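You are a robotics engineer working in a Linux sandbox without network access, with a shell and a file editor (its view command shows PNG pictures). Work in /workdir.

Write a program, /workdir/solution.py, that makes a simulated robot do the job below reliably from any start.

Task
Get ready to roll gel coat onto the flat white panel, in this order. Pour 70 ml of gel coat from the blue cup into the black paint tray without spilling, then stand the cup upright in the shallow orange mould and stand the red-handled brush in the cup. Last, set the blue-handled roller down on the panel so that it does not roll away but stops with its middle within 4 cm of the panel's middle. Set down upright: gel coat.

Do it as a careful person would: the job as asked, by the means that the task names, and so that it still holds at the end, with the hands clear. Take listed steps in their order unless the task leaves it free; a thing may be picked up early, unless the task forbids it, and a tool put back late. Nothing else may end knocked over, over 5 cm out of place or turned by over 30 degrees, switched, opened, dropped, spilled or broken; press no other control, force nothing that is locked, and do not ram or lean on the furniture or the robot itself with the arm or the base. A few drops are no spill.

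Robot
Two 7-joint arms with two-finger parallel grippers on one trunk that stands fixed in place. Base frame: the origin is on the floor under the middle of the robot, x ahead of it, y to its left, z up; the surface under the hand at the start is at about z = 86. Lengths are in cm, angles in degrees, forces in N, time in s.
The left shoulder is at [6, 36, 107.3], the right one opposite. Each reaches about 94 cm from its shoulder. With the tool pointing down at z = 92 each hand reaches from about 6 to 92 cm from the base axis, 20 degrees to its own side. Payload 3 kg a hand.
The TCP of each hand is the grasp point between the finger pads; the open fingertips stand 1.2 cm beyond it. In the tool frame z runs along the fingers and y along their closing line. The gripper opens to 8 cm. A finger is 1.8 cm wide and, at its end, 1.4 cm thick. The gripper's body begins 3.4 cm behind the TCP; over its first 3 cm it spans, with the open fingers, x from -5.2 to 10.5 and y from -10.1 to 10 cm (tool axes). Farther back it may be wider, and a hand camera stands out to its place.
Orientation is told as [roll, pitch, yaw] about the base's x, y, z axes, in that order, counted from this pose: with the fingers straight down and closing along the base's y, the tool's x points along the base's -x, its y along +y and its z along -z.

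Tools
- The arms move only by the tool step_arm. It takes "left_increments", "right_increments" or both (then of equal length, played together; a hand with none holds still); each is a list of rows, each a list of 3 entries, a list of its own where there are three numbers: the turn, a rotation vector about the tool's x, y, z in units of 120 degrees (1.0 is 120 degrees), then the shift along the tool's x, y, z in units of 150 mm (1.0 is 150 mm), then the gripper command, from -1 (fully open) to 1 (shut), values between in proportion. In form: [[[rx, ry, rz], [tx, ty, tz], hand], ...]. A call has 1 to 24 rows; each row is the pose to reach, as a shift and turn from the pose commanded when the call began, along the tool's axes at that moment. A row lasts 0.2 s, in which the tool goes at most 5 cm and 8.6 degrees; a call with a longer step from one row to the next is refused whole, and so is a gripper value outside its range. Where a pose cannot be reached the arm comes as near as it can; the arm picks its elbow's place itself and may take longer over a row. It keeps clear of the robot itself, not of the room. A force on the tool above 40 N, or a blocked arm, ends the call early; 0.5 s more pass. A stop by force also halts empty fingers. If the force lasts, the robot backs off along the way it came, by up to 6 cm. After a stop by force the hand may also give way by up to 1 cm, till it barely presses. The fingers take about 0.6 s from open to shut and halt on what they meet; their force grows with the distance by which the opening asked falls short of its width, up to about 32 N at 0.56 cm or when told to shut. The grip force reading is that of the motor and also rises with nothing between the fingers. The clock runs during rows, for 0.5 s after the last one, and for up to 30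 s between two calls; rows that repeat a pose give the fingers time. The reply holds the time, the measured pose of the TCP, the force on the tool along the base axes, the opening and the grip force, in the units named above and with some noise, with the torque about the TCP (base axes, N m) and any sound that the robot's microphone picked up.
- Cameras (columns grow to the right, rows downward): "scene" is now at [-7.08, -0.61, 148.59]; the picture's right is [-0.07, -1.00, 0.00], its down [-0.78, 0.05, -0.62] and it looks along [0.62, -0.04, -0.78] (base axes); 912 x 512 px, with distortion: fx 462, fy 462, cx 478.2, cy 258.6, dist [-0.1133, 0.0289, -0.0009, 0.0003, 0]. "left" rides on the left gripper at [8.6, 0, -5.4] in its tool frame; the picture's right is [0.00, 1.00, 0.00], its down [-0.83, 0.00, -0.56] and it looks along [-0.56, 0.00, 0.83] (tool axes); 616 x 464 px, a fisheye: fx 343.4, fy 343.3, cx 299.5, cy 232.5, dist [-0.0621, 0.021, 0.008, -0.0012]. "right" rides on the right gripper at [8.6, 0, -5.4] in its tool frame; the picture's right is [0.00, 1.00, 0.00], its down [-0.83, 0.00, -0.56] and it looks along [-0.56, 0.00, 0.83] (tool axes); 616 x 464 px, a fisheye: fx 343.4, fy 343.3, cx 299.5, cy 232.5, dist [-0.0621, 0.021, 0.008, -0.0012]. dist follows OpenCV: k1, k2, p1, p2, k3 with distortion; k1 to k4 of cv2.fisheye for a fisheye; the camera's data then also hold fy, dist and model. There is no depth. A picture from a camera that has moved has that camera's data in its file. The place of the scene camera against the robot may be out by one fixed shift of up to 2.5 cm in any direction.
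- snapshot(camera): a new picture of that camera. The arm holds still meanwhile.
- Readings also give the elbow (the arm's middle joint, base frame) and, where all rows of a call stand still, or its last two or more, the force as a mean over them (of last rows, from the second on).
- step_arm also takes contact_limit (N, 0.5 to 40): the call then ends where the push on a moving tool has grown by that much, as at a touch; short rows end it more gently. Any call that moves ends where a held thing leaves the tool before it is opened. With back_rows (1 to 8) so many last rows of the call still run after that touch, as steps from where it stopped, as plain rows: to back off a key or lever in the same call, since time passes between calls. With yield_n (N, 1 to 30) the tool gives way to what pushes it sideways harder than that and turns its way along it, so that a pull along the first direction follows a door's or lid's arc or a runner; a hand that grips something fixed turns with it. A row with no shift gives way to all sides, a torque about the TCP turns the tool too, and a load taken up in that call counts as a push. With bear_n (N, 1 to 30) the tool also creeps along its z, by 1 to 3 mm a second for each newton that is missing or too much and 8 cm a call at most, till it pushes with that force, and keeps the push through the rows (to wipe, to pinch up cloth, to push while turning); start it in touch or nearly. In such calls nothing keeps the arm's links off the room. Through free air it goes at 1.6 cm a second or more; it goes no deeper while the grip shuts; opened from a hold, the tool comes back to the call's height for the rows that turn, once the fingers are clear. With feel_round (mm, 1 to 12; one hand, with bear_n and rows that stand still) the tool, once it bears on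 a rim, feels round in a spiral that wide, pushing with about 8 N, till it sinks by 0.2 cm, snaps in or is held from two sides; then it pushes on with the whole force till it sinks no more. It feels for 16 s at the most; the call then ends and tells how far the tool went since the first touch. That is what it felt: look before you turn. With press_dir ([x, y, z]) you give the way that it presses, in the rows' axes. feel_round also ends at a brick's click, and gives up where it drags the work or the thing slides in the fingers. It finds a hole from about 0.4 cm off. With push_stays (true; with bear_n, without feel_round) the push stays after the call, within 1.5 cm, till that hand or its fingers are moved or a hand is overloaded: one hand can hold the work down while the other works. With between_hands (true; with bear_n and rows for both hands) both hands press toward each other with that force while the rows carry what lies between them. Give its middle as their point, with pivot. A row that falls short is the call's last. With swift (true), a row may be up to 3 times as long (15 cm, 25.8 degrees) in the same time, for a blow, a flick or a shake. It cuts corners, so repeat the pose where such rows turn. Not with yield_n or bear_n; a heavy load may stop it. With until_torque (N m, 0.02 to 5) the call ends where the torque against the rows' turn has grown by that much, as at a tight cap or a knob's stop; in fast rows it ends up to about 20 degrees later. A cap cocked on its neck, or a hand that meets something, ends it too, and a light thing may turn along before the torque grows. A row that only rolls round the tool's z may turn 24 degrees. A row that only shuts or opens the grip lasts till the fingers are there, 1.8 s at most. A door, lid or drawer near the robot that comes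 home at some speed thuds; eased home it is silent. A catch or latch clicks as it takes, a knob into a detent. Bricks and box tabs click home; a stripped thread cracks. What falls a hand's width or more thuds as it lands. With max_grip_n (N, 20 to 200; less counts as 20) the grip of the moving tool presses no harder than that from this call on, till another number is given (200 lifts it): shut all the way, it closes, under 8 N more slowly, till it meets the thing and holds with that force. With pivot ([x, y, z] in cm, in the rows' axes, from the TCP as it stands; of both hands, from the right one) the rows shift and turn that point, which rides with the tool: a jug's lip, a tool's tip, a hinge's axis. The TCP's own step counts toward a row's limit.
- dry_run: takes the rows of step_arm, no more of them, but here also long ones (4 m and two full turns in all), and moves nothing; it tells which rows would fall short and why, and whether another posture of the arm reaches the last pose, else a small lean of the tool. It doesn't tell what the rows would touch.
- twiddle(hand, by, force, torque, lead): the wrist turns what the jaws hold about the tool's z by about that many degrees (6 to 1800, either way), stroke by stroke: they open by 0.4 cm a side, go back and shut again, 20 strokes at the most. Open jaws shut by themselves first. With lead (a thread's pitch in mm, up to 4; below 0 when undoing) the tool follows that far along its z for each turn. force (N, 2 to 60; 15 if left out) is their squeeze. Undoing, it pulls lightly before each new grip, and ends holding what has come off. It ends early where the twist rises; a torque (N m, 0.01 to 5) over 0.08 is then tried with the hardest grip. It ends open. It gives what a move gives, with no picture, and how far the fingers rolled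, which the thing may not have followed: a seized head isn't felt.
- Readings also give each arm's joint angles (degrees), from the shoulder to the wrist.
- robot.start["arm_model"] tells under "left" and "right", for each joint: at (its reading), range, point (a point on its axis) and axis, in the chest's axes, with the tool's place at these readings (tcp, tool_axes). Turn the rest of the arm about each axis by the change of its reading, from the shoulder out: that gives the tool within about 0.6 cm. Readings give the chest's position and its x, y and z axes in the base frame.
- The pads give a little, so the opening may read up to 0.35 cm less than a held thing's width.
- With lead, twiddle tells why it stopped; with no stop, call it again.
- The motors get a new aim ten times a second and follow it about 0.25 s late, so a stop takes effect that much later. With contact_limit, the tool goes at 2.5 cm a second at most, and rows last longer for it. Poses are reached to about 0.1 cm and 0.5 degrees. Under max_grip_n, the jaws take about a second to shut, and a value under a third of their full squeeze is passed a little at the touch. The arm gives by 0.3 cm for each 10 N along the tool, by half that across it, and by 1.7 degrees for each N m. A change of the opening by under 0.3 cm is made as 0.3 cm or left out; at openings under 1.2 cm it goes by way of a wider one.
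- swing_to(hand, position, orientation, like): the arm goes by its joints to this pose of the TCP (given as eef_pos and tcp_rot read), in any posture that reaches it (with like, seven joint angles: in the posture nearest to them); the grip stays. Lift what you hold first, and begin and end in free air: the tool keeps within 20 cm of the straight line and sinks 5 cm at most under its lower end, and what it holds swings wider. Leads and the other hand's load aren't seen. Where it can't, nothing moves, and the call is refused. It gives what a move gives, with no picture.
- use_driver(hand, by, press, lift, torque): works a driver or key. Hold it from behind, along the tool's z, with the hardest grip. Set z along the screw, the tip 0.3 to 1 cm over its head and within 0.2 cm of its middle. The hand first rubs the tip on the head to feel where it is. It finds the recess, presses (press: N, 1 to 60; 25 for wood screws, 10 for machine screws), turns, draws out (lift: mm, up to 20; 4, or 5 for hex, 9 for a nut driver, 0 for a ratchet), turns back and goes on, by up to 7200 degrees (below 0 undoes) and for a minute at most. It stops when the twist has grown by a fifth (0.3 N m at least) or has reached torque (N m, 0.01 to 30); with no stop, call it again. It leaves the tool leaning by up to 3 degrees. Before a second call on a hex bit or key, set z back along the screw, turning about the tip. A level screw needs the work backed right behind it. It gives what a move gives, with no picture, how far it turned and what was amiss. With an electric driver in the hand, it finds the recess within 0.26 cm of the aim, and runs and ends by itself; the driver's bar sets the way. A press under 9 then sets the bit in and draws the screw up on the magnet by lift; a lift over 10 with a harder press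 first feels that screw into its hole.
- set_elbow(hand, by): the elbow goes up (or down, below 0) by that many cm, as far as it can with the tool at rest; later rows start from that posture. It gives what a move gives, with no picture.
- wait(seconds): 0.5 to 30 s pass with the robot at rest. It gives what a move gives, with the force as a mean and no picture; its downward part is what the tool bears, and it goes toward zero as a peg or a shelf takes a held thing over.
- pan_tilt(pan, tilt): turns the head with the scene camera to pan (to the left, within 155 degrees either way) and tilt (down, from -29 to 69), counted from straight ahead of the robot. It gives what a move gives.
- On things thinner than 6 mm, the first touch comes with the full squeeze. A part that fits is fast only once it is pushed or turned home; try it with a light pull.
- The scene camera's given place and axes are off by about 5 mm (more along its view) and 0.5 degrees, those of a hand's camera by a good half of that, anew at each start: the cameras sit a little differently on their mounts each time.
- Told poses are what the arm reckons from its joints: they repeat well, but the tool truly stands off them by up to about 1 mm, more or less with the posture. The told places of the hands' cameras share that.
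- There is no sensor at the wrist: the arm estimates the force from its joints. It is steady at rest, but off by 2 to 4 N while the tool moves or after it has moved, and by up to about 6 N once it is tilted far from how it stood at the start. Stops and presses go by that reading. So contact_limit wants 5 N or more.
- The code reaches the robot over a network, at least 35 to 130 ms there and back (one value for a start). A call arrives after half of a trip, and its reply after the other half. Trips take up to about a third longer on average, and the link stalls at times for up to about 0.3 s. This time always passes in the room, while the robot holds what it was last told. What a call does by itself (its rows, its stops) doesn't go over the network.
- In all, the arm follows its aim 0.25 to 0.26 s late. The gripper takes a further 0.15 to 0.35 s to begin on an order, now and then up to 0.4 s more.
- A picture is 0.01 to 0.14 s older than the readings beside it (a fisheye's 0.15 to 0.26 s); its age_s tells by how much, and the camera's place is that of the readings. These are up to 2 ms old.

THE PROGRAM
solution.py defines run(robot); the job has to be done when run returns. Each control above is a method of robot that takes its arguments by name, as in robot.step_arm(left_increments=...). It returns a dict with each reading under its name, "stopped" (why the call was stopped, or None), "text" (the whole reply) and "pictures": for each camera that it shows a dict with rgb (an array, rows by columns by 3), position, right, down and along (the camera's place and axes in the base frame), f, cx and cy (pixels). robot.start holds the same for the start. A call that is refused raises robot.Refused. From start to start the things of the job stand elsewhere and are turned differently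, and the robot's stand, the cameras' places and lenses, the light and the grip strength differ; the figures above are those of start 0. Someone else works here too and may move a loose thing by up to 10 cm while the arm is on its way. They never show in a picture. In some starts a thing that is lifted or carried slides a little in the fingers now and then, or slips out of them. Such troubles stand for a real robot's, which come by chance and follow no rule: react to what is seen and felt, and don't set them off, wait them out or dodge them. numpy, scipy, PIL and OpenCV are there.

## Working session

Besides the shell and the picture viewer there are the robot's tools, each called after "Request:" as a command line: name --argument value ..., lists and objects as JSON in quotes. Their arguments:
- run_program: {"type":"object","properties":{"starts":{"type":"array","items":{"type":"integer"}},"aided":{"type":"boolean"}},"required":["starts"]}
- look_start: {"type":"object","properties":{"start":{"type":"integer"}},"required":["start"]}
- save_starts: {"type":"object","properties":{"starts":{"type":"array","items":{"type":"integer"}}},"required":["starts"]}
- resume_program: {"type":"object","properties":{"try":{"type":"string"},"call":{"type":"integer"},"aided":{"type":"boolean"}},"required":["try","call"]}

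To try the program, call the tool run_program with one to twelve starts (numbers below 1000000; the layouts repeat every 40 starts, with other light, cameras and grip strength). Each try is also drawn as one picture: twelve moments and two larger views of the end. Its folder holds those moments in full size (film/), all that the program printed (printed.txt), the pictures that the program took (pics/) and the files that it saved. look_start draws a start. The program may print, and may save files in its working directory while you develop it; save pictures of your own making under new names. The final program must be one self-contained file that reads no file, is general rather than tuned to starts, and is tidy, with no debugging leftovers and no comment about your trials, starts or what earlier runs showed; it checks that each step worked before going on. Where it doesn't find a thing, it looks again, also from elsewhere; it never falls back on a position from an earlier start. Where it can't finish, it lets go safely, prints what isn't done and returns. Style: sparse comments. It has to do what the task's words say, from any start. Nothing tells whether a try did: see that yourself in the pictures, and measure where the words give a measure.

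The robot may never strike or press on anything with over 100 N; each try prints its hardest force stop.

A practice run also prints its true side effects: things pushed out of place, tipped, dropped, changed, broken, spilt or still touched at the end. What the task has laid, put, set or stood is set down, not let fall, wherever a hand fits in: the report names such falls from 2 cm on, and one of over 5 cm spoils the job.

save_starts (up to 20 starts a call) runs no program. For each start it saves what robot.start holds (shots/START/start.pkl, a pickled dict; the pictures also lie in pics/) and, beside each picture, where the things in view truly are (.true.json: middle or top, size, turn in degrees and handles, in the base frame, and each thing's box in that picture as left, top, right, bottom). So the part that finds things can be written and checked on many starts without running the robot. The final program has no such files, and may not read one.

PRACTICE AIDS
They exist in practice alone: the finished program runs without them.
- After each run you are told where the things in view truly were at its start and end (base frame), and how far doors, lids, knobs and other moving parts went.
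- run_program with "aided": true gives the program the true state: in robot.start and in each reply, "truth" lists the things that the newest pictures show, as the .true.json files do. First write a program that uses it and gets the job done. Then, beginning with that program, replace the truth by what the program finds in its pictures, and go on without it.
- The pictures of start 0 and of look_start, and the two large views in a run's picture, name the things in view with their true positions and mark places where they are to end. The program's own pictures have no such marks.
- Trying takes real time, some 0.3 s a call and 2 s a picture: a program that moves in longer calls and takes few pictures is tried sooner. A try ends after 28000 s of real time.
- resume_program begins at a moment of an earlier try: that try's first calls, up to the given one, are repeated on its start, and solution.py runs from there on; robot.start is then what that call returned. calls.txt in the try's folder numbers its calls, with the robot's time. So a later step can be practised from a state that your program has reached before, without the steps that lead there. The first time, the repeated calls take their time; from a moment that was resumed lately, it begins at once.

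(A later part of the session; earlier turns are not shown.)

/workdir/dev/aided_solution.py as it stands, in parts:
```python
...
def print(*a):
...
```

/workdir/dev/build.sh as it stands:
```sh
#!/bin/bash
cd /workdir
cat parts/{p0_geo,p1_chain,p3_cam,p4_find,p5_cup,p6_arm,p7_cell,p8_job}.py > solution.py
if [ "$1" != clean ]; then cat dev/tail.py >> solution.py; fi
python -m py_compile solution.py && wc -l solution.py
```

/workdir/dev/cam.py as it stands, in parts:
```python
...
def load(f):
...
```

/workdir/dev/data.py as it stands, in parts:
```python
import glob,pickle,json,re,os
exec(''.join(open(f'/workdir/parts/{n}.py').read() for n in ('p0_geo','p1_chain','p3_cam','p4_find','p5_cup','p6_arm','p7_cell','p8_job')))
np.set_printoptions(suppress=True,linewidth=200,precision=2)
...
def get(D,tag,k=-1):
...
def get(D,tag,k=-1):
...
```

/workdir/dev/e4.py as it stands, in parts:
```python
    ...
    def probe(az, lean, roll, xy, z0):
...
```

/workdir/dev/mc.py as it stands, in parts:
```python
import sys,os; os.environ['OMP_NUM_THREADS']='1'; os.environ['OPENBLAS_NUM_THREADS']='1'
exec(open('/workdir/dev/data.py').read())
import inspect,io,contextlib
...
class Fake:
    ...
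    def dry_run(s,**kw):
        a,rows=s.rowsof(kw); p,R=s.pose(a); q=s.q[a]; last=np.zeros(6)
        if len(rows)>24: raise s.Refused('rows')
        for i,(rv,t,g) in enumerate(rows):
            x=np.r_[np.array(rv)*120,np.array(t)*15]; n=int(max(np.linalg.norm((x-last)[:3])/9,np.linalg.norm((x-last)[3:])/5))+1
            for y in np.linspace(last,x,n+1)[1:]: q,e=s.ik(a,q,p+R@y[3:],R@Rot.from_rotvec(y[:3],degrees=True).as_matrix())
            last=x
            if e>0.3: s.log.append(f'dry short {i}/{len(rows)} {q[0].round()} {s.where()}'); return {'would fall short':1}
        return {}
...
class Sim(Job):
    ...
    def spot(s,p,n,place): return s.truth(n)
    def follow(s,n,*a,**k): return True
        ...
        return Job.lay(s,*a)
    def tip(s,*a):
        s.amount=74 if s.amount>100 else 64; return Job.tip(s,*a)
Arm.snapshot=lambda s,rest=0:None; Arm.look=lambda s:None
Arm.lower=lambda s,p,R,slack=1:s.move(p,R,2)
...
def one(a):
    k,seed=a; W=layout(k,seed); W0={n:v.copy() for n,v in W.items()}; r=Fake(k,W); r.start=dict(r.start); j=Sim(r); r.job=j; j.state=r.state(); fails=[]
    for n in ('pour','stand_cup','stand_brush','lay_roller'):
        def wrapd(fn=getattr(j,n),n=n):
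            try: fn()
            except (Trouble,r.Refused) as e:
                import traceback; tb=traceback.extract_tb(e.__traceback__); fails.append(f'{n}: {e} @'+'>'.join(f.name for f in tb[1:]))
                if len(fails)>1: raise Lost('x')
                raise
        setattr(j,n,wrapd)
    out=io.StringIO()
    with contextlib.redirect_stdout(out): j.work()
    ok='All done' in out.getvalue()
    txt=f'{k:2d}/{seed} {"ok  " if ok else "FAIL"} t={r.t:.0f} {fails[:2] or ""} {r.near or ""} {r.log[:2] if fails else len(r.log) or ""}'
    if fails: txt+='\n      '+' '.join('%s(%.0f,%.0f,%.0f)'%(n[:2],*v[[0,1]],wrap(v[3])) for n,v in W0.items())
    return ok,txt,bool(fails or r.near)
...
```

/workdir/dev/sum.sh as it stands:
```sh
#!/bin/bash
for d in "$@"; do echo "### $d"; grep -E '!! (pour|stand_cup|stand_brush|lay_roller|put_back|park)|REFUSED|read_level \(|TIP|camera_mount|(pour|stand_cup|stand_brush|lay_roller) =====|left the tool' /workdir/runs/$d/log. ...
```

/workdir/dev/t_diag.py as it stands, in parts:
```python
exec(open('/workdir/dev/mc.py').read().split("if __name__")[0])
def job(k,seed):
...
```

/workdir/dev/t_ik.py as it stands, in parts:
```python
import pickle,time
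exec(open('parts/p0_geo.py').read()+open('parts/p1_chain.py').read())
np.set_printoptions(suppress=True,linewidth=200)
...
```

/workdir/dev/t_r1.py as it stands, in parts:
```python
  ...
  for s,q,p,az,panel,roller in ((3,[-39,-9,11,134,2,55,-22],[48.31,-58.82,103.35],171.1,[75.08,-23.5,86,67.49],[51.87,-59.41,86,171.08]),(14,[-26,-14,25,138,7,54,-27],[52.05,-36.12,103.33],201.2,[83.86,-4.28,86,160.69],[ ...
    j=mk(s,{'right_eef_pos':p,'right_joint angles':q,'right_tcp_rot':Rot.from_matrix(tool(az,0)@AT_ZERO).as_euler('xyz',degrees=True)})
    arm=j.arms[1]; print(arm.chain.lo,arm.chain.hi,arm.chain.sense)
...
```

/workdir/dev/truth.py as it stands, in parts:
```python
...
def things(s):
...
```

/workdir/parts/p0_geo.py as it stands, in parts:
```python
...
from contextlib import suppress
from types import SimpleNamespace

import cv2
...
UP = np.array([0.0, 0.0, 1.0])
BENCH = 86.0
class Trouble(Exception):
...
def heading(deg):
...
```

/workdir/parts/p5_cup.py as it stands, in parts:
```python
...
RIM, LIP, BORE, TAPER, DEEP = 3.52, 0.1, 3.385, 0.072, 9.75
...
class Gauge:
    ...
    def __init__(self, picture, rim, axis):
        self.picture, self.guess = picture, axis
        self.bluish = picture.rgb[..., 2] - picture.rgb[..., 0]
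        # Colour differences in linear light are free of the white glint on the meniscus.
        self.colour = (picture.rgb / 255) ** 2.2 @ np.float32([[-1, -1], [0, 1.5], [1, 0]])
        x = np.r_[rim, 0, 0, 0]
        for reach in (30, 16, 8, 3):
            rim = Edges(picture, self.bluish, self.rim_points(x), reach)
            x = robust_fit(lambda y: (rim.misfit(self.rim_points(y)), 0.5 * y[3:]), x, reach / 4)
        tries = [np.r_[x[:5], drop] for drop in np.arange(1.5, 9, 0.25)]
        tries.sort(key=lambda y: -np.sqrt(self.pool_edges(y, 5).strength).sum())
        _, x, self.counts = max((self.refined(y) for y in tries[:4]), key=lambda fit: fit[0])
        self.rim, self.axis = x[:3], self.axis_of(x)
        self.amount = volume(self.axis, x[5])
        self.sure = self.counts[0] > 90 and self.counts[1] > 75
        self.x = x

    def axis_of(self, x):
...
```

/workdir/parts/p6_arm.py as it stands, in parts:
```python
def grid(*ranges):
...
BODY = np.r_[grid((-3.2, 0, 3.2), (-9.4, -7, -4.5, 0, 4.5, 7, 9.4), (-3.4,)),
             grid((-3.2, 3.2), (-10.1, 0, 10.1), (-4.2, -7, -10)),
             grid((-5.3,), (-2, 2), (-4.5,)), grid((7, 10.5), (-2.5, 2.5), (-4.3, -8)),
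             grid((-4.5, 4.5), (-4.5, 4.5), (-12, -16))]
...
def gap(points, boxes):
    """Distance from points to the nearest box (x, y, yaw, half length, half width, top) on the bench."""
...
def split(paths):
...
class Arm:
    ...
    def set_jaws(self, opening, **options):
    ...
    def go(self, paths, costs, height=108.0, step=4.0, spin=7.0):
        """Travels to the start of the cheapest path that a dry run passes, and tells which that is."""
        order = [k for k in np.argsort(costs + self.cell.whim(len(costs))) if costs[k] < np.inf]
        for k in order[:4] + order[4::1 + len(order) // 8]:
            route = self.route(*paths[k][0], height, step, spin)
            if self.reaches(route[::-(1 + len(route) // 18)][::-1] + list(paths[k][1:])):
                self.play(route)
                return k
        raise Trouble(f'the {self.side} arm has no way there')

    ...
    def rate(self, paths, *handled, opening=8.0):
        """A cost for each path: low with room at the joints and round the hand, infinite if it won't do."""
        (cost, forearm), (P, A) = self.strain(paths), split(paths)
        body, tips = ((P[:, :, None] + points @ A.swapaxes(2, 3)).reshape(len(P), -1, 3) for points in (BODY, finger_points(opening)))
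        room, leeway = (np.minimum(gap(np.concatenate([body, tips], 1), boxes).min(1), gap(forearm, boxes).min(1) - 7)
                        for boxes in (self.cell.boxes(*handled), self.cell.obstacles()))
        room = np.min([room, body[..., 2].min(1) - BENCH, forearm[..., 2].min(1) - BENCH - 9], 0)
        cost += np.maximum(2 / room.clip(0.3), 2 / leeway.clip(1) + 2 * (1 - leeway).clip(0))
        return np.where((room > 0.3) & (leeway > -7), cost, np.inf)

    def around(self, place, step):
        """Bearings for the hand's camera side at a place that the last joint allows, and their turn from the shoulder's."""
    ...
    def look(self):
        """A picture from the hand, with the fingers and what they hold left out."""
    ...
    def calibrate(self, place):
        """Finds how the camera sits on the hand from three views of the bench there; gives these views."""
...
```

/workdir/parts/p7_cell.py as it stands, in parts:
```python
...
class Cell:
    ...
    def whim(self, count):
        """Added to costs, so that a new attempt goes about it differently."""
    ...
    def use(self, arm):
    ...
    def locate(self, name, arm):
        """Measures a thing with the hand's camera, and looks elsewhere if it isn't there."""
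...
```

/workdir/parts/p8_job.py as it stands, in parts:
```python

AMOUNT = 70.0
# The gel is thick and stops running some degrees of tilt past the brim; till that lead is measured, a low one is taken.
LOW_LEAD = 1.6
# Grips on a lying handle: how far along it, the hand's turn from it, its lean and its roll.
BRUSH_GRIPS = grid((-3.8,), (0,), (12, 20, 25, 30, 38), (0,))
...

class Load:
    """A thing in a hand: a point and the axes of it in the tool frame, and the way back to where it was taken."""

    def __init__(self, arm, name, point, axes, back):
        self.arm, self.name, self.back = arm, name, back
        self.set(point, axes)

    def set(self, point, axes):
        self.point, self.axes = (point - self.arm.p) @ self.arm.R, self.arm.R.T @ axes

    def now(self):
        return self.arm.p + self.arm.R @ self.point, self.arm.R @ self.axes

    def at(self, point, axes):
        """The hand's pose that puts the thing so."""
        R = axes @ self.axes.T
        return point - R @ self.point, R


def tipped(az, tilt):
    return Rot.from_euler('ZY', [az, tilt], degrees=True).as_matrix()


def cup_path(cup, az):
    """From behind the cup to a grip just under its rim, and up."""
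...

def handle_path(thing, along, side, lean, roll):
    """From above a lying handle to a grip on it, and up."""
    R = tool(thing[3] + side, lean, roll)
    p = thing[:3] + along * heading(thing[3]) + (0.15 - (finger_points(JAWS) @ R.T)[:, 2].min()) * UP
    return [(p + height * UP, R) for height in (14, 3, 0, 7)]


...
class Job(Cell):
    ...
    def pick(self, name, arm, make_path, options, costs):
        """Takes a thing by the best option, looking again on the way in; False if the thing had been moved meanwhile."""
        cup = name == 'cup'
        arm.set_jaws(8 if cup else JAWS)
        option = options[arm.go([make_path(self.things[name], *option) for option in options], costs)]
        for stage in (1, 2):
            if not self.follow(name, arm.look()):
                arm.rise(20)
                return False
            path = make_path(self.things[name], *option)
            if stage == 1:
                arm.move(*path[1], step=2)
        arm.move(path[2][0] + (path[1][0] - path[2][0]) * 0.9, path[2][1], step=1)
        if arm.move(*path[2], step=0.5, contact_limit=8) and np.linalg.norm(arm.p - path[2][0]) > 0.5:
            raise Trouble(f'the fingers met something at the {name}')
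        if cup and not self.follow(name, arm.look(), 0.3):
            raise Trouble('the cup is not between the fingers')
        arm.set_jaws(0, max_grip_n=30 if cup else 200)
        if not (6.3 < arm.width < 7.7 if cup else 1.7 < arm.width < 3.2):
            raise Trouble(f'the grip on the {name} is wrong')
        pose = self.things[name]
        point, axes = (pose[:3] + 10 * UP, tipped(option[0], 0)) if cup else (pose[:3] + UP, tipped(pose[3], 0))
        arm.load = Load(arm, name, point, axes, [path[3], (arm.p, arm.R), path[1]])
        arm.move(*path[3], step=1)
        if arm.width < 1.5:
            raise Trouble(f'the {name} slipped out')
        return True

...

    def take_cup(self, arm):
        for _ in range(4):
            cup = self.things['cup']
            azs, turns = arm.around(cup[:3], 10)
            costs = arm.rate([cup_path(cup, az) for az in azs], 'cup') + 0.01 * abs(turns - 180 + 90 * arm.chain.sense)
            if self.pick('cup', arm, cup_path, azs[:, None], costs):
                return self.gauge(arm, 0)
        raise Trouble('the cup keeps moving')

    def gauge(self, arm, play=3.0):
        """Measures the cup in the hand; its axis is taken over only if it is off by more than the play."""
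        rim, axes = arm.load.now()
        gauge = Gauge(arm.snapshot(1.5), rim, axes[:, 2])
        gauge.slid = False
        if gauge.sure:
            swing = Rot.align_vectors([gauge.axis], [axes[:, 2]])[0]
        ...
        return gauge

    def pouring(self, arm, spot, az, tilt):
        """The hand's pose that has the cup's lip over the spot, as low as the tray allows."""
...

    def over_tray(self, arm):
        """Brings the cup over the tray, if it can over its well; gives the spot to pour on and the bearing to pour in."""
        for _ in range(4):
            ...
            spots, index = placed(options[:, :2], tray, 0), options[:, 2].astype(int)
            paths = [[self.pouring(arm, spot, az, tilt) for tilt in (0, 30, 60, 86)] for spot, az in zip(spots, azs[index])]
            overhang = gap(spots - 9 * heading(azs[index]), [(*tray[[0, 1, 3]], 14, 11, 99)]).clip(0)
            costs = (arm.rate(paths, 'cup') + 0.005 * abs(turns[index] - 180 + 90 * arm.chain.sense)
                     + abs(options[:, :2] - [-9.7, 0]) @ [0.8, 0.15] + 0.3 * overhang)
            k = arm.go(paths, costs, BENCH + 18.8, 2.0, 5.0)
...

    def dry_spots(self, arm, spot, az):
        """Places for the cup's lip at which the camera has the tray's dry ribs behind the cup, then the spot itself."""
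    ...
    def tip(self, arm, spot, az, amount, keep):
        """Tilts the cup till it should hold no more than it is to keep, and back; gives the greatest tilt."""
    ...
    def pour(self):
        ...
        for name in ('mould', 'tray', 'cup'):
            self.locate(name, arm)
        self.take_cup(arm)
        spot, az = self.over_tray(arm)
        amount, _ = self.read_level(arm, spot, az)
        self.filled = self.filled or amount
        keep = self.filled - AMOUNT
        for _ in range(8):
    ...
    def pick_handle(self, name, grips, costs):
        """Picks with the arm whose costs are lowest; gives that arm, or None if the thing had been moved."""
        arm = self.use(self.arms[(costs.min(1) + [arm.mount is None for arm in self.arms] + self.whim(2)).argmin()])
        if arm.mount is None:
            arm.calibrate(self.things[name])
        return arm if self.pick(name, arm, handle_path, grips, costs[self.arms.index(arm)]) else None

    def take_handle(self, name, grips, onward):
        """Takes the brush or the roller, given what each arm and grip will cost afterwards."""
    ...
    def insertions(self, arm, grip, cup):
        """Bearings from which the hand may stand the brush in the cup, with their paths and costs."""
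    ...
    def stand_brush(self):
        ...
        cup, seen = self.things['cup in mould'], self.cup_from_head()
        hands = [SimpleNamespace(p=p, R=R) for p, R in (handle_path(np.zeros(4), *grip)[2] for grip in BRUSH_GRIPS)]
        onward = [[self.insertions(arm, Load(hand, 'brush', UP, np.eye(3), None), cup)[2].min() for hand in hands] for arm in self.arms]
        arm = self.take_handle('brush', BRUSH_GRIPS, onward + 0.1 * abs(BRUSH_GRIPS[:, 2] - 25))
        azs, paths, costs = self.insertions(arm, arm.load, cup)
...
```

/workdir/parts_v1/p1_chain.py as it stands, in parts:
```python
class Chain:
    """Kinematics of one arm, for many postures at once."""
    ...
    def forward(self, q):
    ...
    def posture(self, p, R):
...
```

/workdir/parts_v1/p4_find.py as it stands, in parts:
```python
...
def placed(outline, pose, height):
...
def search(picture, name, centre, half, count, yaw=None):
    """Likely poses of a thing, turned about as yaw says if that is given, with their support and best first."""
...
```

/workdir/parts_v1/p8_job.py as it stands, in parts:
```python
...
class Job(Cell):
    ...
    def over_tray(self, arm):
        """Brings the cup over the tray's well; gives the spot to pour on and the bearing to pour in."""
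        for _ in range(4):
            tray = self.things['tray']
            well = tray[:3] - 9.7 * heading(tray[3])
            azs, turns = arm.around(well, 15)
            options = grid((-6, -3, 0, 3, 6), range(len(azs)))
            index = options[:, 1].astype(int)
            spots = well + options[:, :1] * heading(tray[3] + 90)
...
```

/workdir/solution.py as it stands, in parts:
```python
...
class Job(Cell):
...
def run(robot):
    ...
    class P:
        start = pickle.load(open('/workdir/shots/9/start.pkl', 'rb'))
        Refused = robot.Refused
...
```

Request:
resume_program --try "015_start9" --call 87

```text
start 9: the program ran to its end; ended at 126 s after 58 calls; force stops 0; side effects: cup is still touched; picture: runs/016_start9/film.png
truly, at the start (base frame, cm): gel coat cup middle [45.8, 9.4, 91.0], turned -5.0 degrees; paint tray middle [31.7, -14.9, 89.2], turned 7.0 degrees; mould top [56.5, 30.0, 86.6], turned -90.0 degrees; laminating brush middle [38.4, 32.5, 86.8], turned 104.0 degrees; resin roller middle [46.3, -47.7, 87.2], turned 21.0 degrees; fibreglass panel middle [61.1, -18.3, 86.6], turned 172.0 degrees; mixing cup middle [74.5, 39.0, 91.0], turned -90.0 degrees; hatch mould middle [56.5, 30.0, 87.3], turned -90.0 degrees; mixing cup middle [76.5, 29.0, 91.0], turned -90.0 degrees; resin jug middle [73.3, 53.0, 93.2], turned 100.0 degrees; roller drum middle [57.9, -43.7, 87.2], turned to 0.9 degrees (shut 0.0, open 360.0); catalyst pump middle [97.4, 30.0, 113.1], slid to -0.0 (shut 0.0, open 1.3); resin scale tare button middle [82.4, 46.5, 87.9], slid to -0.0 (shut 0.0, open 0.2); fume fan vanes middle [88.4, -7.1, 112.5], turned to 0.0 degrees (shut 0.0, open 180.0); pump collar middle [101.3,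 30.0, 105.5], turned -90.0 degrees; black cable middle [75.5, -44.9, 86.4]
truly, at the end (base frame, cm): gel coat cup middle [46.8, 9.5, 101.1], turned -2.0 degrees; paint tray middle [31.7, -14.9, 89.2], turned 7.0 degrees; mould top [56.5, 30.0, 86.6], turned -90.0 degrees; laminating brush middle [38.4, 32.5, 86.8], turned 104.0 degrees; resin roller middle [46.3, -47.7, 87.2], turned 21.0 degrees; fibreglass panel middle [61.1, -18.3, 86.6], turned 172.0 degrees; hatch mould middle [56.5, 30.0, 87.3], turned -90.0 degrees; left carton flap middle [59.1, -70.0, 99.0], turned to 200.2 degrees (shut 0.0, open 190.0); mixing cup middle [76.5, 29.0, 91.0], turned -90.0 degrees; front carton flap middle [37.0, -95.3, 97.9], turned to 214.2 degrees (shut 0.0, open 190.0); wax tin middle [85.5, 9.0, 87.5], turned -90.0 degrees; mixing cup middle [74.5, 39.0, 91.0], turned -90.0 degrees; wiring bag middle [58.3, -87.2, 96.7]; fume fan speed dial middle [85.7, -6.3, 90.7], turned to 0.0 degrees (shut 0.0, open 120.0); rubber mallet middle [33.0, -84.7, 88.6], turned -94.0 degrees
truly, parts that move: roller drum turns from 0 (shut) to 360 (open) degrees: 0.9 at the start, 0.9 to 0.9 on the way, 0.9 at the end; catalyst pump slides from 0 (shut) to 13 (open) mm: -0 at the start, -0 to -0 on the way, -0 at the end; resin scale tare button slides from 0 (shut) to 2 (open) mm: -0 at the start, -0 to -0 on the way, -0 at the end; fume fan vanes turns from 0 (shut) to 180 (open) degrees: 0 at the start, 0 to 0 on the way, 0 at the end; left carton flap turns from 0 (shut) to 190 (open) degrees: 200.2 at the start, 200.2 to 200.2 on the way, 200.2 at the end; front carton flap turns from 0 (shut) to 190 (open) degrees: 214.2 at the start, 214.2 to 214.2 on the way, 214.2 at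 the end; fume fan speed dial turns from 0 (shut) to 120 (open) degrees: 0 at the start, 0 to 0 on the way, 0 at the end; vent cock turns from 0 (shut) to 90 (open) degrees: 0 at the start, 0 to 0 on the way, 0 at the end
left hand would fall short: row 11, 12, 13 (row 11: the arm would meet the other arm; short by 4.0 cm and 6.0 degrees; another pos
0 27 15 [0.6] left hand would fall short: row 11, 12, 13 (row 11: the arm would meet the other arm; short by 3.2 cm and 4.0 degrees; another pos
0 42 15 [0.7] left hand would fall short: row 11, 12, 13 (row 11: the arm would meet the other arm; short by 3.3 cm and 3.0 degrees; another pos
0 57 15 [0.8] left hand would fall short: row 11, 12, 13 (row 11: the arm would meet the other arm; short by 3.1 cm and 1.0 degrees; another pos
0 72 17 [0.8] left hand would fall short: row 12, 13, 14, 15 (row 12: the arm would meet the other arm; short by 0.8 cm and 0.0 degrees; another
0 87 17 [0.8] left hand would fall short: row 13, 14, 15 (row 13: the arm would meet the other arm; short by 2.8 cm and 0.0 degrees; another pos
0 102 17 [3.8] left hand would fall short: row 12, 13, 14, 15 (row 12: the arm would meet the other arm; short by 1.1 cm and 1.0 degrees; another
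0 117 17 [inf] left hand would fall short: row 12, 13, 14, 15, 16 (row 12: the arm would meet the other arm; short by 0.5 cm and 0.0 degrees; ano
0 132 17 [inf] every row is in reach
0 147 16 [8.3] every row is in reach
0 162 16 [inf] left hand would fall short: row 16 (row 16: the arm would meet the other arm; short by 1.1 cm and 22.0 degrees; no clear posture r
0 177 17 [inf] left hand would fall short: row 17 (row 17: the arm would meet the other arm; short by 0.8 cm and 16.0 degrees; no clear posture r
0 192 19 [inf] left hand would fall short: row 19 (row 19: the arm would meet the other arm; short by 0.3 cm and 6.0 degrees; no clear posture re
0 207 20 [inf] left hand would fall short: row 20 (row 20: the arm would meet the other arm; short by 0.6 cm and 12.0 degrees; no clear posture r
6 -63 21 [2.4] every row is in reach
6 -48 19 [1.8] every row is in reach
6 -33 18 [1.4] every row is in reach
6 -18 16 [1.1] every row is in reach
6 -3 15 [0.9] every row is in reach
6 12 14 [0.7] every row is in reach
6 27 14 [0.8] every row is in reach
6 42 14 [0.9] every row is in reach
6 57 14 [1.] every row is in reach
6 72 15 [1.1] every row is in reach
6 87 15 [1.] every row is in reach
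6 102 14 [4.6] every row is in reach
6 117 14 [4.1] every row is in reach
6 132 14 [inf] every row is in reach
6 147 14 [inf] every row is in reach
6 162 15 [inf] every row is in reach
6 177 16 [inf] every row is in reach
6 192 18 [inf] every row is in reach
6 207 19 [inf] every row is in reach
```

```bash
cd /workdir && cat > /tmp/p.py <<'EOF'
exec(open('/workdir/dev/data.py').read())
out,state=pickle.load(open('/workdir/runs/016_start9/probe.pkl','rb'))
st=pickle.load(open('/workdir/shots/9/start.pkl','rb')); C=Chain(st,'left'); O=Chain(st,'right')
print(O.forward(np.array([state['right_joint angles']]))[2][0], state['right_joint angles'])
for y,az,poses,text in out:
    m=re.search(r'row ([\d, ]+) \(',text); bad=[int(x)-1 for x in m.group(1).split(',')] if m else []
    ds=[]
    for p,R in poses[-4:]:
        q=C.posture(p,R); pts=C.forward(q[None])[2][0]
        B=p+BODY@R.T; S=O.shoulder
        ds.append((np.linalg.norm((B-S)[:,:2],axis=1).min(),np.linalg.norm((pts[4:]-S)[:,:2],axis=1).min()))
    n=len(poses)
    print(y,round(az),[('X' if n-4+i in bad else '.') for i in range(4)],np.round(ds).astype(int).tolist(),text[text.find('short by'):][:22] if bad else '')
EOF
python /tmp/p.py | head -48
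```

```text
[[  5.99 -35.99 107.3 ]
 [  5.99 -35.99 107.3 ]
 [ -2.82 -25.56 135.8 ]
 [  1.89 -31.32 139.36]
 [ 26.38 -61.13 146.73]
 [ 26.38 -61.13 146.73]
 [ 31.98 -67.91 136.03]] [-49.8, -25.6, -0.8, 116.9, -0.3, 88.7, -20.7]
-6 -63 ['.', 'X', 'X', 'X'] [[14, 26], [13, 24], [12, 22], [12, 22]] short by 0.4 cm and 16
-6 -48 ['X', 'X', 'X', 'X'] [[13, 24], [12, 23], [12, 22], [12, 23]] short by 2.0 cm and 0.
-6 -33 ['X', 'X', 'X', 'X'] [[11, 22], [11, 21], [12, 23], [13, 25]] short by 2.0 cm and 4.
-6 -18 ['X', 'X', 'X', 'X'] [[9, 19], [10, 20], [12, 23], [14, 26]] short by 2.0 cm and 5.
-6 -3 ['X', 'X', 'X', '.'] [[7, 17], [10, 19], [13, 23], [16, 27]] short by 3.1 cm and 6.
-6 12 ['X', 'X', 'X', '.'] [[7, 15], [12, 18], [15, 23], [18, 28]] short by 2.5 cm and 4.
-6 27 ['X', 'X', 'X', '.'] [[5, 13], [12, 18], [16, 23], [20, 28]] short by 2.9 cm and 3.
-6 42 ['X', 'X', 'X', '.'] [[7, 13], [13, 17], [16, 23], [21, 28]] short by 2.5 cm and 2.
-6 57 ['X', 'X', 'X', 'X'] [[5, 12], [12, 18], [16, 23], [20, 28]] short by 2.0 cm and 1.
-6 72 ['X', 'X', 'X', '.'] [[7, 12], [11, 18], [14, 23], [18, 27]] short by 2.2 cm and 0.
-6 87 ['X', 'X', 'X', '.'] [[7, 15], [9, 19], [12, 23], [15, 27]] short by 2.9 cm and 1.
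-6 102 ['X', 'X', 'X', 'X'] [[10, 19], [10, 20], [11, 23], [14, 25]] short by 3.2 cm and 2.
-6 117 ['X', 'X', 'X', 'X'] [[12, 22], [12, 22], [12, 22], [12, 24]] short by 2.3 cm and 2.
-6 132 ['X', 'X', 'X', 'X'] [[13, 24], [12, 23], [12, 22], [12, 23]] short by 0.4 cm and 1.
-6 147 ['.', '.', 'X', 'X'] [[15, 27], [14, 24], [11, 22], [11, 21]] short by 1.2 cm and 21
-6 162 ['.', '.', 'X', 'X'] [[18, 28], [16, 25], [12, 22], [10, 20]] short by 0.3 cm and 6.
-6 177 ['.', '.', '.', 'X'] [[19, 30], [16, 26], [13, 22], [10, 18]] short by 1.2 cm and 23
-6 192 ['.', '.', 'X', 'X'] [[19, 31], [16, 27], [13, 21], [9, 17]] short by 1.4 cm and 27
-6 207 ['.', '.', 'X', 'X'] [[19, 32], [16, 27], [12, 21], [8, 16]] short by 1.6 cm and 31
0 -63 ['.', '.', '.', '.'] [[20, 31], [18, 28], [15, 26], [14, 24]] 
0 -48 ['.', '.', '.', '.'] [[17, 29], [17, 27], [16, 26], [16, 26]] 
0 -33 ['.', '.', '.', '.'] [[16, 27], [16, 26], [16, 26], [16, 27]] 
0 -18 ['X', 'X', 'X', 'X'] [[14, 24], [14, 25], [15, 27], [17, 29]] short by 0.3 cm and 1.
0 -3 ['X', 'X', 'X', 'X'] [[12, 22], [13, 24], [16, 27], [18, 30]] short by 0.7 cm and 2.
0 12 ['X', 'X', '.', '.'] [[10, 20], [14, 23], [17, 27], [20, 31]] short by 4.0 cm and 6.
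0 27 ['X', 'X', '.', '.'] [[10, 18], [15, 22], [19, 27], [23, 32]] short by 3.2 cm and 4.
0 42 ['X', 'X', '.', '.'] [[9, 17], [16, 21], [20, 27], [24, 32]] short by 3.3 cm and 3.
0 57 ['X', 'X', '.', '.'] [[10, 16], [16, 21], [20, 27], [24, 32]] short by 3.1 cm and 1.
0 72 ['X', 'X', '.', '.'] [[9, 16], [15, 22], [20, 27], [23, 32]] short by 0.8 cm and 0.
0 87 ['X', 'X', '.', '.'] [[10, 18], [14, 22], [17, 27], [21, 31]] short by 2.8 cm and 0.
0 102 ['X', 'X', '.', '.'] [[11, 21], [13, 23], [16, 27], [19, 30]] short by 1.1 cm and 1.
0 117 ['X', 'X', 'X', '.'] [[14, 24], [14, 24], [15, 26], [17, 29]] short by 0.5 cm and 0.
0 132 ['.', '.', '.', '.'] [[16, 26], [16, 26], [16, 26], [16, 27]] 
0 147 ['.', '.', '.', '.'] [[17, 29], [16, 27], [16, 26], [16, 26]] 
0 162 ['.', '.', '.', 'X'] [[19, 31], [18, 28], [15, 26], [14, 24]] short by 1.1 cm and 22
0 177 ['.', '.', '.', 'X'] [[22, 32], [20, 29], [16, 25], [13, 23]] short by 0.8 cm and 16
0 192 ['.', '.', '.', 'X'] [[23, 34], [20, 30], [17, 25], [14, 22]] short by 0.3 cm and 6.
0 207 ['.', '.', '.', 'X'] [[23, 35], [19, 31], [16, 25], [12, 21]] short by 0.6 cm and 12
6 -63 ['.', '.', '.', '.'] [[25, 37], [24, 33], [20, 30], [18, 28]] 
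6 -48 ['.', '.', '.', '.'] [[23, 35], [22, 32], [20, 30], [19, 29]] 
6 -33 ['.', '.', '.', '.'] [[21, 32], [21, 31], [21, 31], [21, 31]] 
```

```bash
cd /workdir && cat > /tmp/e.py <<'EOF'
import sys; sys.path.insert(0,'/workdir/dev'); from ed import sub
sub('p6_arm.py',
'''        room = np.min([room, body[..., 2].min(1) - BENCH, forearm[..., 2].min(1) - BENCH - 9], 0)
''','''        other_arm = np.linalg.norm((body - self.chain.shoulder * [1, -1, 1])[..., :2], axis=-1).min(1) - 14.5
        room = np.min([room, other_arm, body[..., 2].min(1) - BENCH, forearm[..., 2].min(1) - BENCH - 9], 0)
''',
'order[:4] + order[4::1 + len(order) // 8]','order[:5] + order[5::1 + len(order) // 16]')
sub('p8_job.py',
('        """Brings the cup over the tray, if','            paths = [[self.pouring(arm, spot, az, tilt) for tilt in (0, 30'),
'''        """Brings the cup over the tray's well; gives the spot to pour on and the bearing to pour in."""
        for _ in range(4):
            tray = self.things['tray']
            azs, turns = arm.around(tray[:3], 15)
            options = grid((-9.7,), (-6, -3, 0, 3, 6), range(len(azs)))
            spots, index = placed(options[:, :2], tray, 0), options[:, 2].astype(int)
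''',
"+ abs(options[:, :2] - [-9.7, 0]) @ [0.8, 0.15] + 0.3 * overhang)","+ 0.15 * abs(options[:, 1]) + 0.3 * overhang)")
sub('/workdir/dev/mc.py',
"            if e>0.3: s.log.append(f'dry short","            t_,R_,*_=s.C[a].forward(q)\n            if np.linalg.norm((t_[0]+BODY@R_[0].T-s.C[a].shoulder*[1,-1,1])[:,:2],axis=1).min()<14.8: e=9\n            if e>0.3: s.log.append(f'dry short",
"    for n in ('pour','stand_cup','stand_brush','lay_roller'):\n","    if os.environ.get('CUP'): j.stand_brush=lambda:None; j.lay_roller=lambda:None\n    for n in ('pour','stand_cup','stand_brush','lay_roller'):\n")
EOF
python /tmp/e.py && dev/build.sh; time CUP=1 python dev/mc.py "[(k,s) for k in range(20) for s in range(9)]" 2>&1 | cut -c1-260
```

```text
1428 solution.py
 4/2 FAIL t=224 ['pour: the left arm has no way there @pour>over_tray>go', 'pour: the left arm has no way there @pour>over_tray>go']  []
      cu(41,29,-91) tr(38,-28,97) mo(59,24,-88) br(32,12,-162) ro(43,-54,-3) pa(73,-11,88)
 4/3 FAIL t=225 ['pour: the left arm has no way there @pour>over_tray>go', 'pour: the left arm has no way there @pour>over_tray>go']  []
      cu(40,26,-91) tr(37,-30,84) mo(59,26,81) br(31,8,-104) ro(46,-57,-124) pa(71,-16,-86)
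 4/7 FAIL t=224 ['pour: the left arm has no way there @pour>over_tray>go', 'pour: the left arm has no way there @pour>over_tray>go']  []
      cu(43,27,-91) tr(37,-29,83) mo(60,25,-94) br(30,15,99) ro(39,-55,-4) pa(71,-11,108)
10/4 FAIL t=214 ['pour: the left arm has no way there @pour>over_tray>go', 'pour: the left arm has no way there @pour>over_tray>go']  []
      cu(47,6,-65) tr(53,-21,88) mo(65,25,-90) br(39,30,-133) ro(45,-58,145) pa(79,-29,-153)
10/8 FAIL t=212 ['pour: the left arm has no way there @pour>over_tray>go', 'pour: the left arm has no way there @pour>over_tray>go']  []
      cu(45,12,-65) tr(50,-21,94) mo(65,21,82) br(48,30,-105) ro(37,-60,-3) pa(79,-29,-68)
175 of 180
real	4m49.317s
user	9m31.090s
sys	0m0.476s
```

```bash
cd /workdir && cat > /tmp/e.py <<'EOF'
import sys; sys.path.insert(0,'/workdir/dev'); from ed import sub
sub('p0_geo.py','from types import SimpleNamespace\n','')
sub('p5_cup.py','        self.x = x\n','')
sub('p8_job.py',
('class Load:','def tipped('),
'''class Grip:
    """A point and the axes of a held thing, in the frame of the hand."""

    def __init__(self, hand, point, axes):
        self.point, self.axes = (point - hand[0]) @ hand[1], hand[1].T @ axes

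    def at(self, point, axes):
        """The hand's pose that puts the thing so."""
        R = axes @ self.axes.T
        return point - R @ self.point, R


class Load(Grip):
    """The thing that an arm holds, and the way back to where it was taken."""

    def __init__(self, arm, name, point, axes, back):
        super().__init__((arm.p, arm.R), point, axes)
        self.arm, self.name, self.back = arm, name, back

    def set(self, point, axes):
        super().__init__((self.arm.p, self.arm.R), point, axes)

    def now(self):
        return self.arm.p + self.arm.R @ self.point, self.arm.R @ self.axes


''',
'''def handle_path(''','''def pouring(grip, spot, az, tilt):
    """The hand's pose that has the cup's lip over the spot, as low as the tray allows."""
    lip = np.r_[spot[:2], BENCH + max(8.3 + 10 * np.cos(np.radians(tilt)), 11.5)]
    return grip.at(lip - RIM * tipped(az, tilt)[:, 0], tipped(az, tilt))


def handle_path(''',
'''        cup = name == 'cup'
        arm.set_jaws(''','''        cup = name == 'cup'
        if self.use(arm).mount is None:
            arm.calibrate(self.things[name])
        arm.set_jaws(''',
('    def take_cup(self, arm):','    def gauge('),
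'''    def cup_grips(self, arm):
        """Bearings from which the hand may take the cup, and their costs."""
        cup = self.things['cup']
        azs, turns = arm.around(cup[:3], 10)
        return azs[:, None], arm.rate([cup_path(cup, az) for az in azs], 'cup') + 0.01 * abs(turns - 180 + 90 * arm.chain.sense)

    def take_cup(self, arm):
        for _ in range(4):
            if self.pick('cup', arm, cup_path, *self.cup_grips(arm)):
                return self.gauge(arm, 0)
        raise Trouble('the cup keeps moving')

''',
('    def pouring(self, arm','    def dry_spots('),
'''    def pourings(self, arm, grip):
        """Spots in the tray's well with a bearing to pour in, their paths and their costs."""
        tray = self.things['tray']
        azs, turns = arm.around(tray[:3], 15)
        options = grid((WELL,), (-6, -3, 0, 3, 6), range(len(azs)))
        spots, index = placed(options[:, :2], tray, 0), options[:, 2].astype(int)
        aims = list(zip(spots, azs[index]))
        paths = [[pouring(grip, *aim, tilt) for tilt in (0, 30, 60, 86)] for aim in aims]
        overhang = gap(spots - 9 * heading(azs[index]), [(*tray[[0, 1, 3]], 14, 11, 99)]).clip(0)
        twist = abs(turns[index] - 180 + 90 * arm.chain.sense)
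        return aims, paths, arm.rate(paths, 'cup') + 0.005 * twist + 0.15 * abs(options[:, 1]) + 0.3 * overhang

    def over_tray(self, arm):
        """Brings the cup over the tray's well; gives the spot to pour on and the bearing to pour in."""
        for _ in range(4):
            aims, paths, costs = self.pourings(arm, arm.load)
            k = arm.go(paths, costs, BENCH + 18.8, 2.0, 5.0)
            if self.follow('tray', arm.look(), 0.4):
                return aims[k]
        raise Trouble('the tray keeps moving')

''',
'''AMOUNT = 70.0
''','''AMOUNT = 70.0
# How far along the tray the middle of its well lies; the ribs are on the other side.
WELL = -9.7
''',
'''            self.locate(name, arm)
        self.take_cup(arm)
        spot, az''','''            self.locate(name, arm)
        grip = Grip(cup_path(np.zeros(4), 0)[2], 10 * UP, np.eye(3))
        costs = [self.cup_grips(other)[1].min() + self.pourings(other, grip)[2].min() + 5 * (other is not arm) for other in self.arms]
        arm = self.arms[(costs + 3 * self.whim(2)).argmin()]
        self.take_cup(arm)
        spot, az''',
'''        arm = self.use(self.arms[(costs.min(1) + [arm.mount is None for arm in self.arms] + self.whim(2)).argmin()])
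        if arm.mount is None:
            arm.calibrate(self.things[name])
        return arm if self.pick(name, arm, handle_path, grips, costs[self.arms.index(arm)]) else None
''','''        k = (costs.min(1) + [arm.mount is None for arm in self.arms] + self.whim(2)).argmin()
        return self.arms[k] if self.pick(name, self.arms[k], handle_path, grips, costs[k]) else None
''',
('        hands = [SimpleNamespace','        arm = self.take_handle(\'brush\''),
'''        grips = [Grip(handle_path(np.zeros(4), *grip)[2], UP, np.eye(3)) for grip in BRUSH_GRIPS]
        onward = [[self.insertions(arm, grip, cup)[2].min() for grip in grips] for arm in self.arms]
''')
s=open('/workdir/parts/p8_job.py').read().replace('self.pouring(arm, ','pouring(arm.load, '); open('/workdir/parts/p8_job.py','w').write(s)
sub('/workdir/dev/data.py','import glob,pickle,json,re,os','import glob,pickle,json,re,os\nfrom types import SimpleNamespace')
sub('/workdir/dev/mc.py',"    def tip(s,*a):\n","    def tip(s,*a):\n        if a[0].side=='right': s.robot.near['pour']='right'\n")
EOF
python /tmp/e.py && dev/build.sh; grep -n "gauge.x\|\.x\b" dev/t_g2.py | head -3; time CUP=1 python dev/mc.py "[(k,s) for k in (3,4,6,9,10,15,19) for s in range(12)]" 2>&1 | cut -c1-260
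```

```text
1447 solution.py
8:    rim=Edges(p,g.bluish,g.rim_points(g.x),3); pool=g.pool_edges(g.x,3)
9:    for e,pts in ((rim,g.rim_points(g.x)),(pool,g.pool_points(g.x))):
 4/2 ok   t=206  {'pour': 'right'} 
 4/3 ok   t=209  {'pour': 'right'} 
 4/7 ok   t=211  {'pour': 'right'} 
 4/10 ok   t=205  {'pour': 'right'} 
 4/11 ok   t=200  {'pour': 'right'} 
10/4 ok   t=195  {'pour': 'right'} 
10/8 ok   t=197  {'pour': 'right'} 
84 of 84
real	2m11.112s
user	4m19.251s
sys	0m0.478s
```

```bash
cd /workdir && dev/build.sh && cat >> solution.py <<'EOF'
_pg = Job.pourings
def _forced(s, arm, grip):
    a, p, c = _pg(s, arm, grip)
    return a, p, c + (np.inf if arm.side == 'left' else 0)
Job.pourings = _forced
EOF
```

```text
1447 solution.py
```

Request:
run_program --starts '[44,50]' --aided true

```text
start 44: the program ran to its end; ended at 469 s after 265 calls; force stops 0; side effects: none; picture: runs/017_start44/film.png
truly, at the start (base frame, cm): gel coat cup middle [45.1, 21.6, 91.0], turned -91.0 degrees; paint tray middle [37.2, -28.9, 89.2], turned -179.0 degrees; mould top [61.5, 25.0, 86.6], turned -90.0 degrees; laminating brush middle [30.7, 12.7, 86.8], turned -47.0 degrees; resin roller middle [43.9, -56.5, 87.2], turned -167.0 degrees; fibreglass panel middle [72.7, -13.6, 86.6], turned 6.0 degrees; hatch mould middle [61.5, 25.0, 87.3], turned -90.0 degrees; fume fan vanes middle [93.5, -12.1, 112.5], turned to 0.0 degrees (shut 0.0, open 180.0); mixing cup middle [81.5, 24.0, 91.0], turned -90.0 degrees; mixing cup middle [79.5, 34.0, 91.0], turned -90.0 degrees; resin jug middle [78.3, 48.0, 93.2], turned 100.0 degrees
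truly, at the end (base frame, cm): gel coat cup middle [61.2, 25.1, 91.6], turned -86.0 degrees; paint tray middle [37.2, -28.9, 89.2], turned -179.0 degrees; mould top [61.5, 25.0, 86.6], turned -90.0 degrees; laminating brush middle [61.2, 25.2, 98.0], turned 78.0 degrees; resin roller middle [71.3, -15.2, 88.4], turned 61.0 degrees; fibreglass panel middle [72.7, -13.6, 86.6], turned 6.0 degrees; left carton flap middle [64.1, -75.0, 99.0], turned to 200.2 degrees (shut 0.0, open 190.0); front carton flap middle [42.0, -100.3, 97.9], turned to 214.2 degrees (shut 0.0, open 190.0)
truly, parts that move: fume fan vanes turns from 0 (shut) to 180 (open) degrees: 0 at the start, 0 to 0 on the way, 0 at the end; vice jaw slides from 0 (shut) to 80 (open) mm: 0 at the start, 0 to 0 on the way, 0 at the end; roller drum turns from 0 (shut) to 360 (open) degrees: 0.9 at the start, 0.9 to 8.8 on the way, 8.8 at the end; left carton flap turns from 0 (shut) to 190 (open) degrees: 200.2 at the start, 200.2 to 200.2 on the way, 200.2 at the end; front carton flap turns from 0 (shut) to 190 (open) degrees: 214.2 at the start, 214.2 to 214.2 on the way, 214.2 at the end; catalyst pump slides from 0 (shut) to 13 (open) mm: -0 at the start, -0 to -0 on the way, -0 at the end; resin scale tare button slides from 0 (shut) to 2 (open) mm: -0 at the start, -0 to -0 on the way, -0 at the end; vice screw bar turns from 0 (shut) to 200 (open) degrees: 0 at the start, 0 to 0 on the way, 0 at the end
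All done.

start 50: the program ran to its end; ended at 440 s after 246 calls; force stops 0; side effects: none; picture: runs/017_start50/film.png
truly, at the start (base frame, cm): gel coat cup middle [53.0, 4.2, 91.0], turned -65.0 degrees; paint tray middle [50.0, -20.0, 89.2], turned -90.0 degrees; mould top [66.5, 25.0, 86.6], turned -90.0 degrees; laminating brush middle [41.8, 27.8, 86.8], turned 174.0 degrees; resin roller middle [38.0, -54.3, 87.2], turned 79.0 degrees; fibreglass panel middle [76.7, -28.0, 86.6], turned 7.0 degrees; hatch mould middle [66.5, 25.0, 87.3], turned -90.0 degrees; mixing cup middle [86.5, 24.0, 91.0], turned -90.0 degrees; mixing cup middle [84.5, 34.0, 91.0], turned -90.0 degrees; catalyst pump middle [107.4, 25.0, 113.1], slid to -0.0 (shut 0.0, open 1.3); resin jug middle [83.3, 48.0, 93.2], turned 100.0 degrees; roller drum middle [40.9, -42.4, 87.2], turned to 0.9 degrees (shut 0.0, open 360.0)
truly, at the end (base frame, cm): gel coat cup middle [66.5, 25.2, 91.6], turned -9.0 degrees; paint tray middle [50.0, -20.0, 89.2], turned -90.0 degrees; mould top [66.5, 25.0, 86.6], turned -90.0 degrees; laminating brush middle [66.6, 25.3, 98.0], turned 76.0 degrees; resin roller middle [75.4, -29.4, 88.4], turned 62.0 degrees; fibreglass panel middle [76.7, -28.0, 86.6], turned 7.0 degrees
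truly, parts that move: catalyst pump slides from 0 (shut) to 13 (open) mm: -0 at the start, -0 to -0 on the way, -0 at the end; roller drum turns from 0 (shut) to 360 (open) degrees: 0.9 at the start, -64.3 to 39.6 on the way, 39.5 at the end; resin scale tare button slides from 0 (shut) to 2 (open) mm: -0 at the start, -0 to -0 on the way, -0 at the end; vice screw bar turns from 0 (shut) to 200 (open) degrees: 0 at the start, 0 to 0 on the way, 0 at the end; vice jaw slides from 0 (shut) to 80 (open) mm: 0 at the start, 0 to 0 on the way, 0 at the end; fume fan speed dial turns from 0 (shut) to 120 (open) degrees: 0 at the start, 0 to 0 on the way, 0 at the end; fume fan vanes turns from 0 (shut) to 180 (open) degrees: 0 at the start, 0 to 0 on the way, 0 at the end; vent cock turns from 0 (shut) to 90 (open) degrees: 0 at the start, 0 to 0 on the way, 0 at the end
solution.py:1432: RuntimeWarning: invalid value encountered in arccos
  _trace(Job, 'gauge', lambda o, s, arm, *a: ['ml %.1f' % o.amount, 'sure', o.sure, o.counts, 'axis', o.axis, 'tilt %.1f' % np.degrees(np.arccos(o.axis[2])), 'guess %.1f' % np.degrees(np.arccos(o.guess[2])), 'slid', o.slid, 'rim', o.rim, _tpose('cup')])
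All done.
```

```bash
cd /workdir && dev/sum.sh 017_start{44,50} | grep -vE "camera_mount|=====" | tr -s ' ' | sed 's/read_level/RL/; s/tip TIP/T/' | awk '/^###/{printf "\n%s ",$2; next} {sub(/^\[[^]]*\]/,""); printf "%s;",$0}' ; cat > dev/brief.sh <<'EOF'
#!/bin/bash
cd /workdir; dev/sum.sh $(cd runs; ls -d $1*) | grep -vE "camera_mount|=====|REFUSED swing|step_arm" | tr -s ' ' | sed -E 's/read_level/RL/; s/tip TIP \([^)]*\)/T/; s/, False//; s/stopped in row.*/slip/' | awk '/^###/{printf "\n%s ",$2; next} {sub(/^\[[^]]*\]/,""); printf "%s;",$0}'; echo
EOF
chmod +x dev/brief.sh; sed -i 's/np.arccos(o.guess\[2\])/np.arccos(min(1, o.guess[2]))/' dev/tail.py; dev/build.sh && cat >> solution.py <<'EOF'
_ot = Job.over_tray
def _bench(s, arm):
    spot, az = _ot(s, arm)
    return s.things['cup'][:3] + 3 * heading(az), az
Job.over_tray = _bench
Job.stand_brush = lambda s: None
Job.lay_roller = lambda s: None
EOF
```

```text
017_start44  step_arm r 11 play<move<pick<take_cup [45.02 21.61 98.95] [ 59 34 7 84 -40 73 -65] F [ 3.4 2.1 -2.3] w 2.52 stopped in row 5 (right hand): the held ; !! pick Trouble stopped in row 5 (right hand): the held thing left the tool; the commanded pose is now the measured one; !! pour Trouble stopped in row 5 (right hand): the held thing left the tool; the commanded pose is now the measured one; RL (131.7, False) ; T (131.7, 61.7) 69.84 ; RL (59.9, False) ;
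017_start50  RL (134.1, False) ; T (134.1, 64.1) 69.37 ; RL (72.8, False) ; T (72.8, 64.1) 71.29 ; RL (65.1, False) ;1447 solution.py
```

Request:
run_program --starts '[51,56]' --aided true

```text
start 51: the program ran to its end; ended at 210 s after 124 calls; force stops 0; side effects: spilled 73 ml or g; something was spilt; picture: runs/018_start51/film.png
truly, at the start (base frame, cm): gel coat cup middle [53.0, 9.0, 91.0], turned 69.0 degrees; paint tray middle [43.7, -15.2, 89.2], turned 7.0 degrees; mould top [66.5, 30.0, 86.6], turned -90.0 degrees; laminating brush middle [40.6, 31.4, 86.8], turned 134.0 degrees; resin roller middle [39.7, -47.7, 87.2], turned 43.0 degrees; fibreglass panel middle [78.3, -25.6, 86.6], turned 177.0 degrees; roller drum middle [49.1, -39.7, 87.2], turned to 0.9 degrees (shut 0.0, open 360.0); hatch mould middle [66.5, 30.0, 87.3], turned -90.0 degrees
truly, at the end (base frame, cm): gel coat cup middle [66.6, 29.9, 91.6], turned 63.0 degrees; paint tray middle [43.7, -15.2, 89.2], turned 7.0 degrees; mould top [66.5, 30.0, 86.6], turned -90.0 degrees; laminating brush middle [40.6, 31.4, 86.8], turned 134.0 degrees; resin roller middle [39.7, -47.7, 87.2], turned 43.0 degrees; fibreglass panel middle [78.3, -25.6, 86.6], turned 177.0 degrees; front carton flap middle [47.0, -95.3, 97.9], turned to 214.2 degrees (shut 0.0, open 190.0)
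truly, parts that move: roller drum turns from 0 (shut) to 360 (open) degrees: 0.9 at the start, 0.9 to 0.9 on the way, 0.9 at the end; vice jaw slides from 0 (shut) to 80 (open) mm: 0 at the start, 0 to 0 on the way, 0 at the end; front carton flap turns from 0 (shut) to 190 (open) degrees: 214.2 at the start, 214.2 to 214.2 on the way, 214.2 at the end; catalyst pump slides from 0 (shut) to 13 (open) mm: -0 at the start, -0 to -0 on the way, -0 at the end; resin scale tare button slides from 0 (shut) to 2 (open) mm: -0 at the start, -0 to -0 on the way, -0 at the end; fume fan vanes turns from 0 (shut) to 180 (open) degrees: 0 at the start, 0 to 0 on the way, 0 at the end; fume fan speed dial turns from 0 (shut) to 120 (open) degrees: 0 at the start, 0 to 0 on the way, 0 at the end; vent cock turns from 0 (shut) to 90 (open) degrees: 0 at the start, 0 to 0 on the way, 0 at the end
All done.

start 56: the program ran to its end; ended at 270 s after 160 calls; force stops 0; side effects: spilled 72 ml or g; something was spilt; picture: runs/018_start56/film.png
truly, at the start (base frame, cm): gel coat cup middle [53.3, 20.2, 91.0], turned -92.0 degrees; paint tray middle [55.0, -5.0, 89.2], turned -90.0 degrees; mould top [71.5, 40.0, 86.6], turned -90.0 degrees; laminating brush middle [40.1, 49.5, 86.8], turned 113.0 degrees; resin roller middle [51.5, -38.2, 87.2], turned 83.0 degrees; fibreglass panel middle [82.0, -8.0, 86.6], turned 0.0 degrees; hatch mould middle [71.5, 40.0, 87.3], turned -90.0 degrees; roller drum middle [53.6, -26.1, 87.2], turned to 0.9 degrees (shut 0.0, open 360.0)
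truly, at the end (base frame, cm): gel coat cup middle [71.5, 40.0, 91.6], turned -87.0 degrees; paint tray middle [55.0, -5.0, 89.2], turned -90.0 degrees; mould top [71.5, 40.0, 86.6], turned -90.0 degrees; laminating brush middle [40.1, 49.5, 86.8], turned 113.0 degrees; resin roller middle [51.5, -38.2, 87.2], turned 83.0 degrees; fibreglass panel middle [82.0, -8.0, 86.6], turned 0.0 degrees; front carton flap middle [52.0, -85.3, 97.9], turned to 214.2 degrees (shut 0.0, open 190.0); rubber mallet middle [48.0, -74.7, 88.6], turned -94.0 degrees
truly, parts that move: roller drum turns from 0 (shut) to 360 (open) degrees: 0.9 at the start, 0.9 to 0.9 on the way, 0.9 at the end; vice jaw slides from 0 (shut) to 80 (open) mm: 0 at the start, 0 to 0 on the way, 0 at the end; front carton flap turns from 0 (shut) to 190 (open) degrees: 214.2 at the start, 214.2 to 214.2 on the way, 214.2 at the end; catalyst pump slides from 0 (shut) to 13 (open) mm: -0 at the start, -0 to -0 on the way, -0 at the end; resin scale tare button slides from 0 (shut) to 2 (open) mm: -0 at the start, -0 to -0 on the way, -0 at the end; fume fan vanes turns from 0 (shut) to 180 (open) degrees: 0 at the start, 0 to 0 on the way, 0 at the end; fume fan speed dial turns from 0 (shut) to 120 (open) degrees: 0 at the start, 0 to 0 on the way, 0 at the end
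All done.
```

```bash
cd /workdir && dev/brief.sh 018; dev/build.sh
```

```text
018_start51  RL (134.0) ; T 69.40 ; RL (78.3) ; T 72.37 ; RL (64.3) ;
018_start56  !! pick Trouble slip; !! pour Trouble slip; RL (134.2) ; T 69.36 ; RL (77.5) ; T 72.14 ; RL (63.5) ;
1447 solution.py
```

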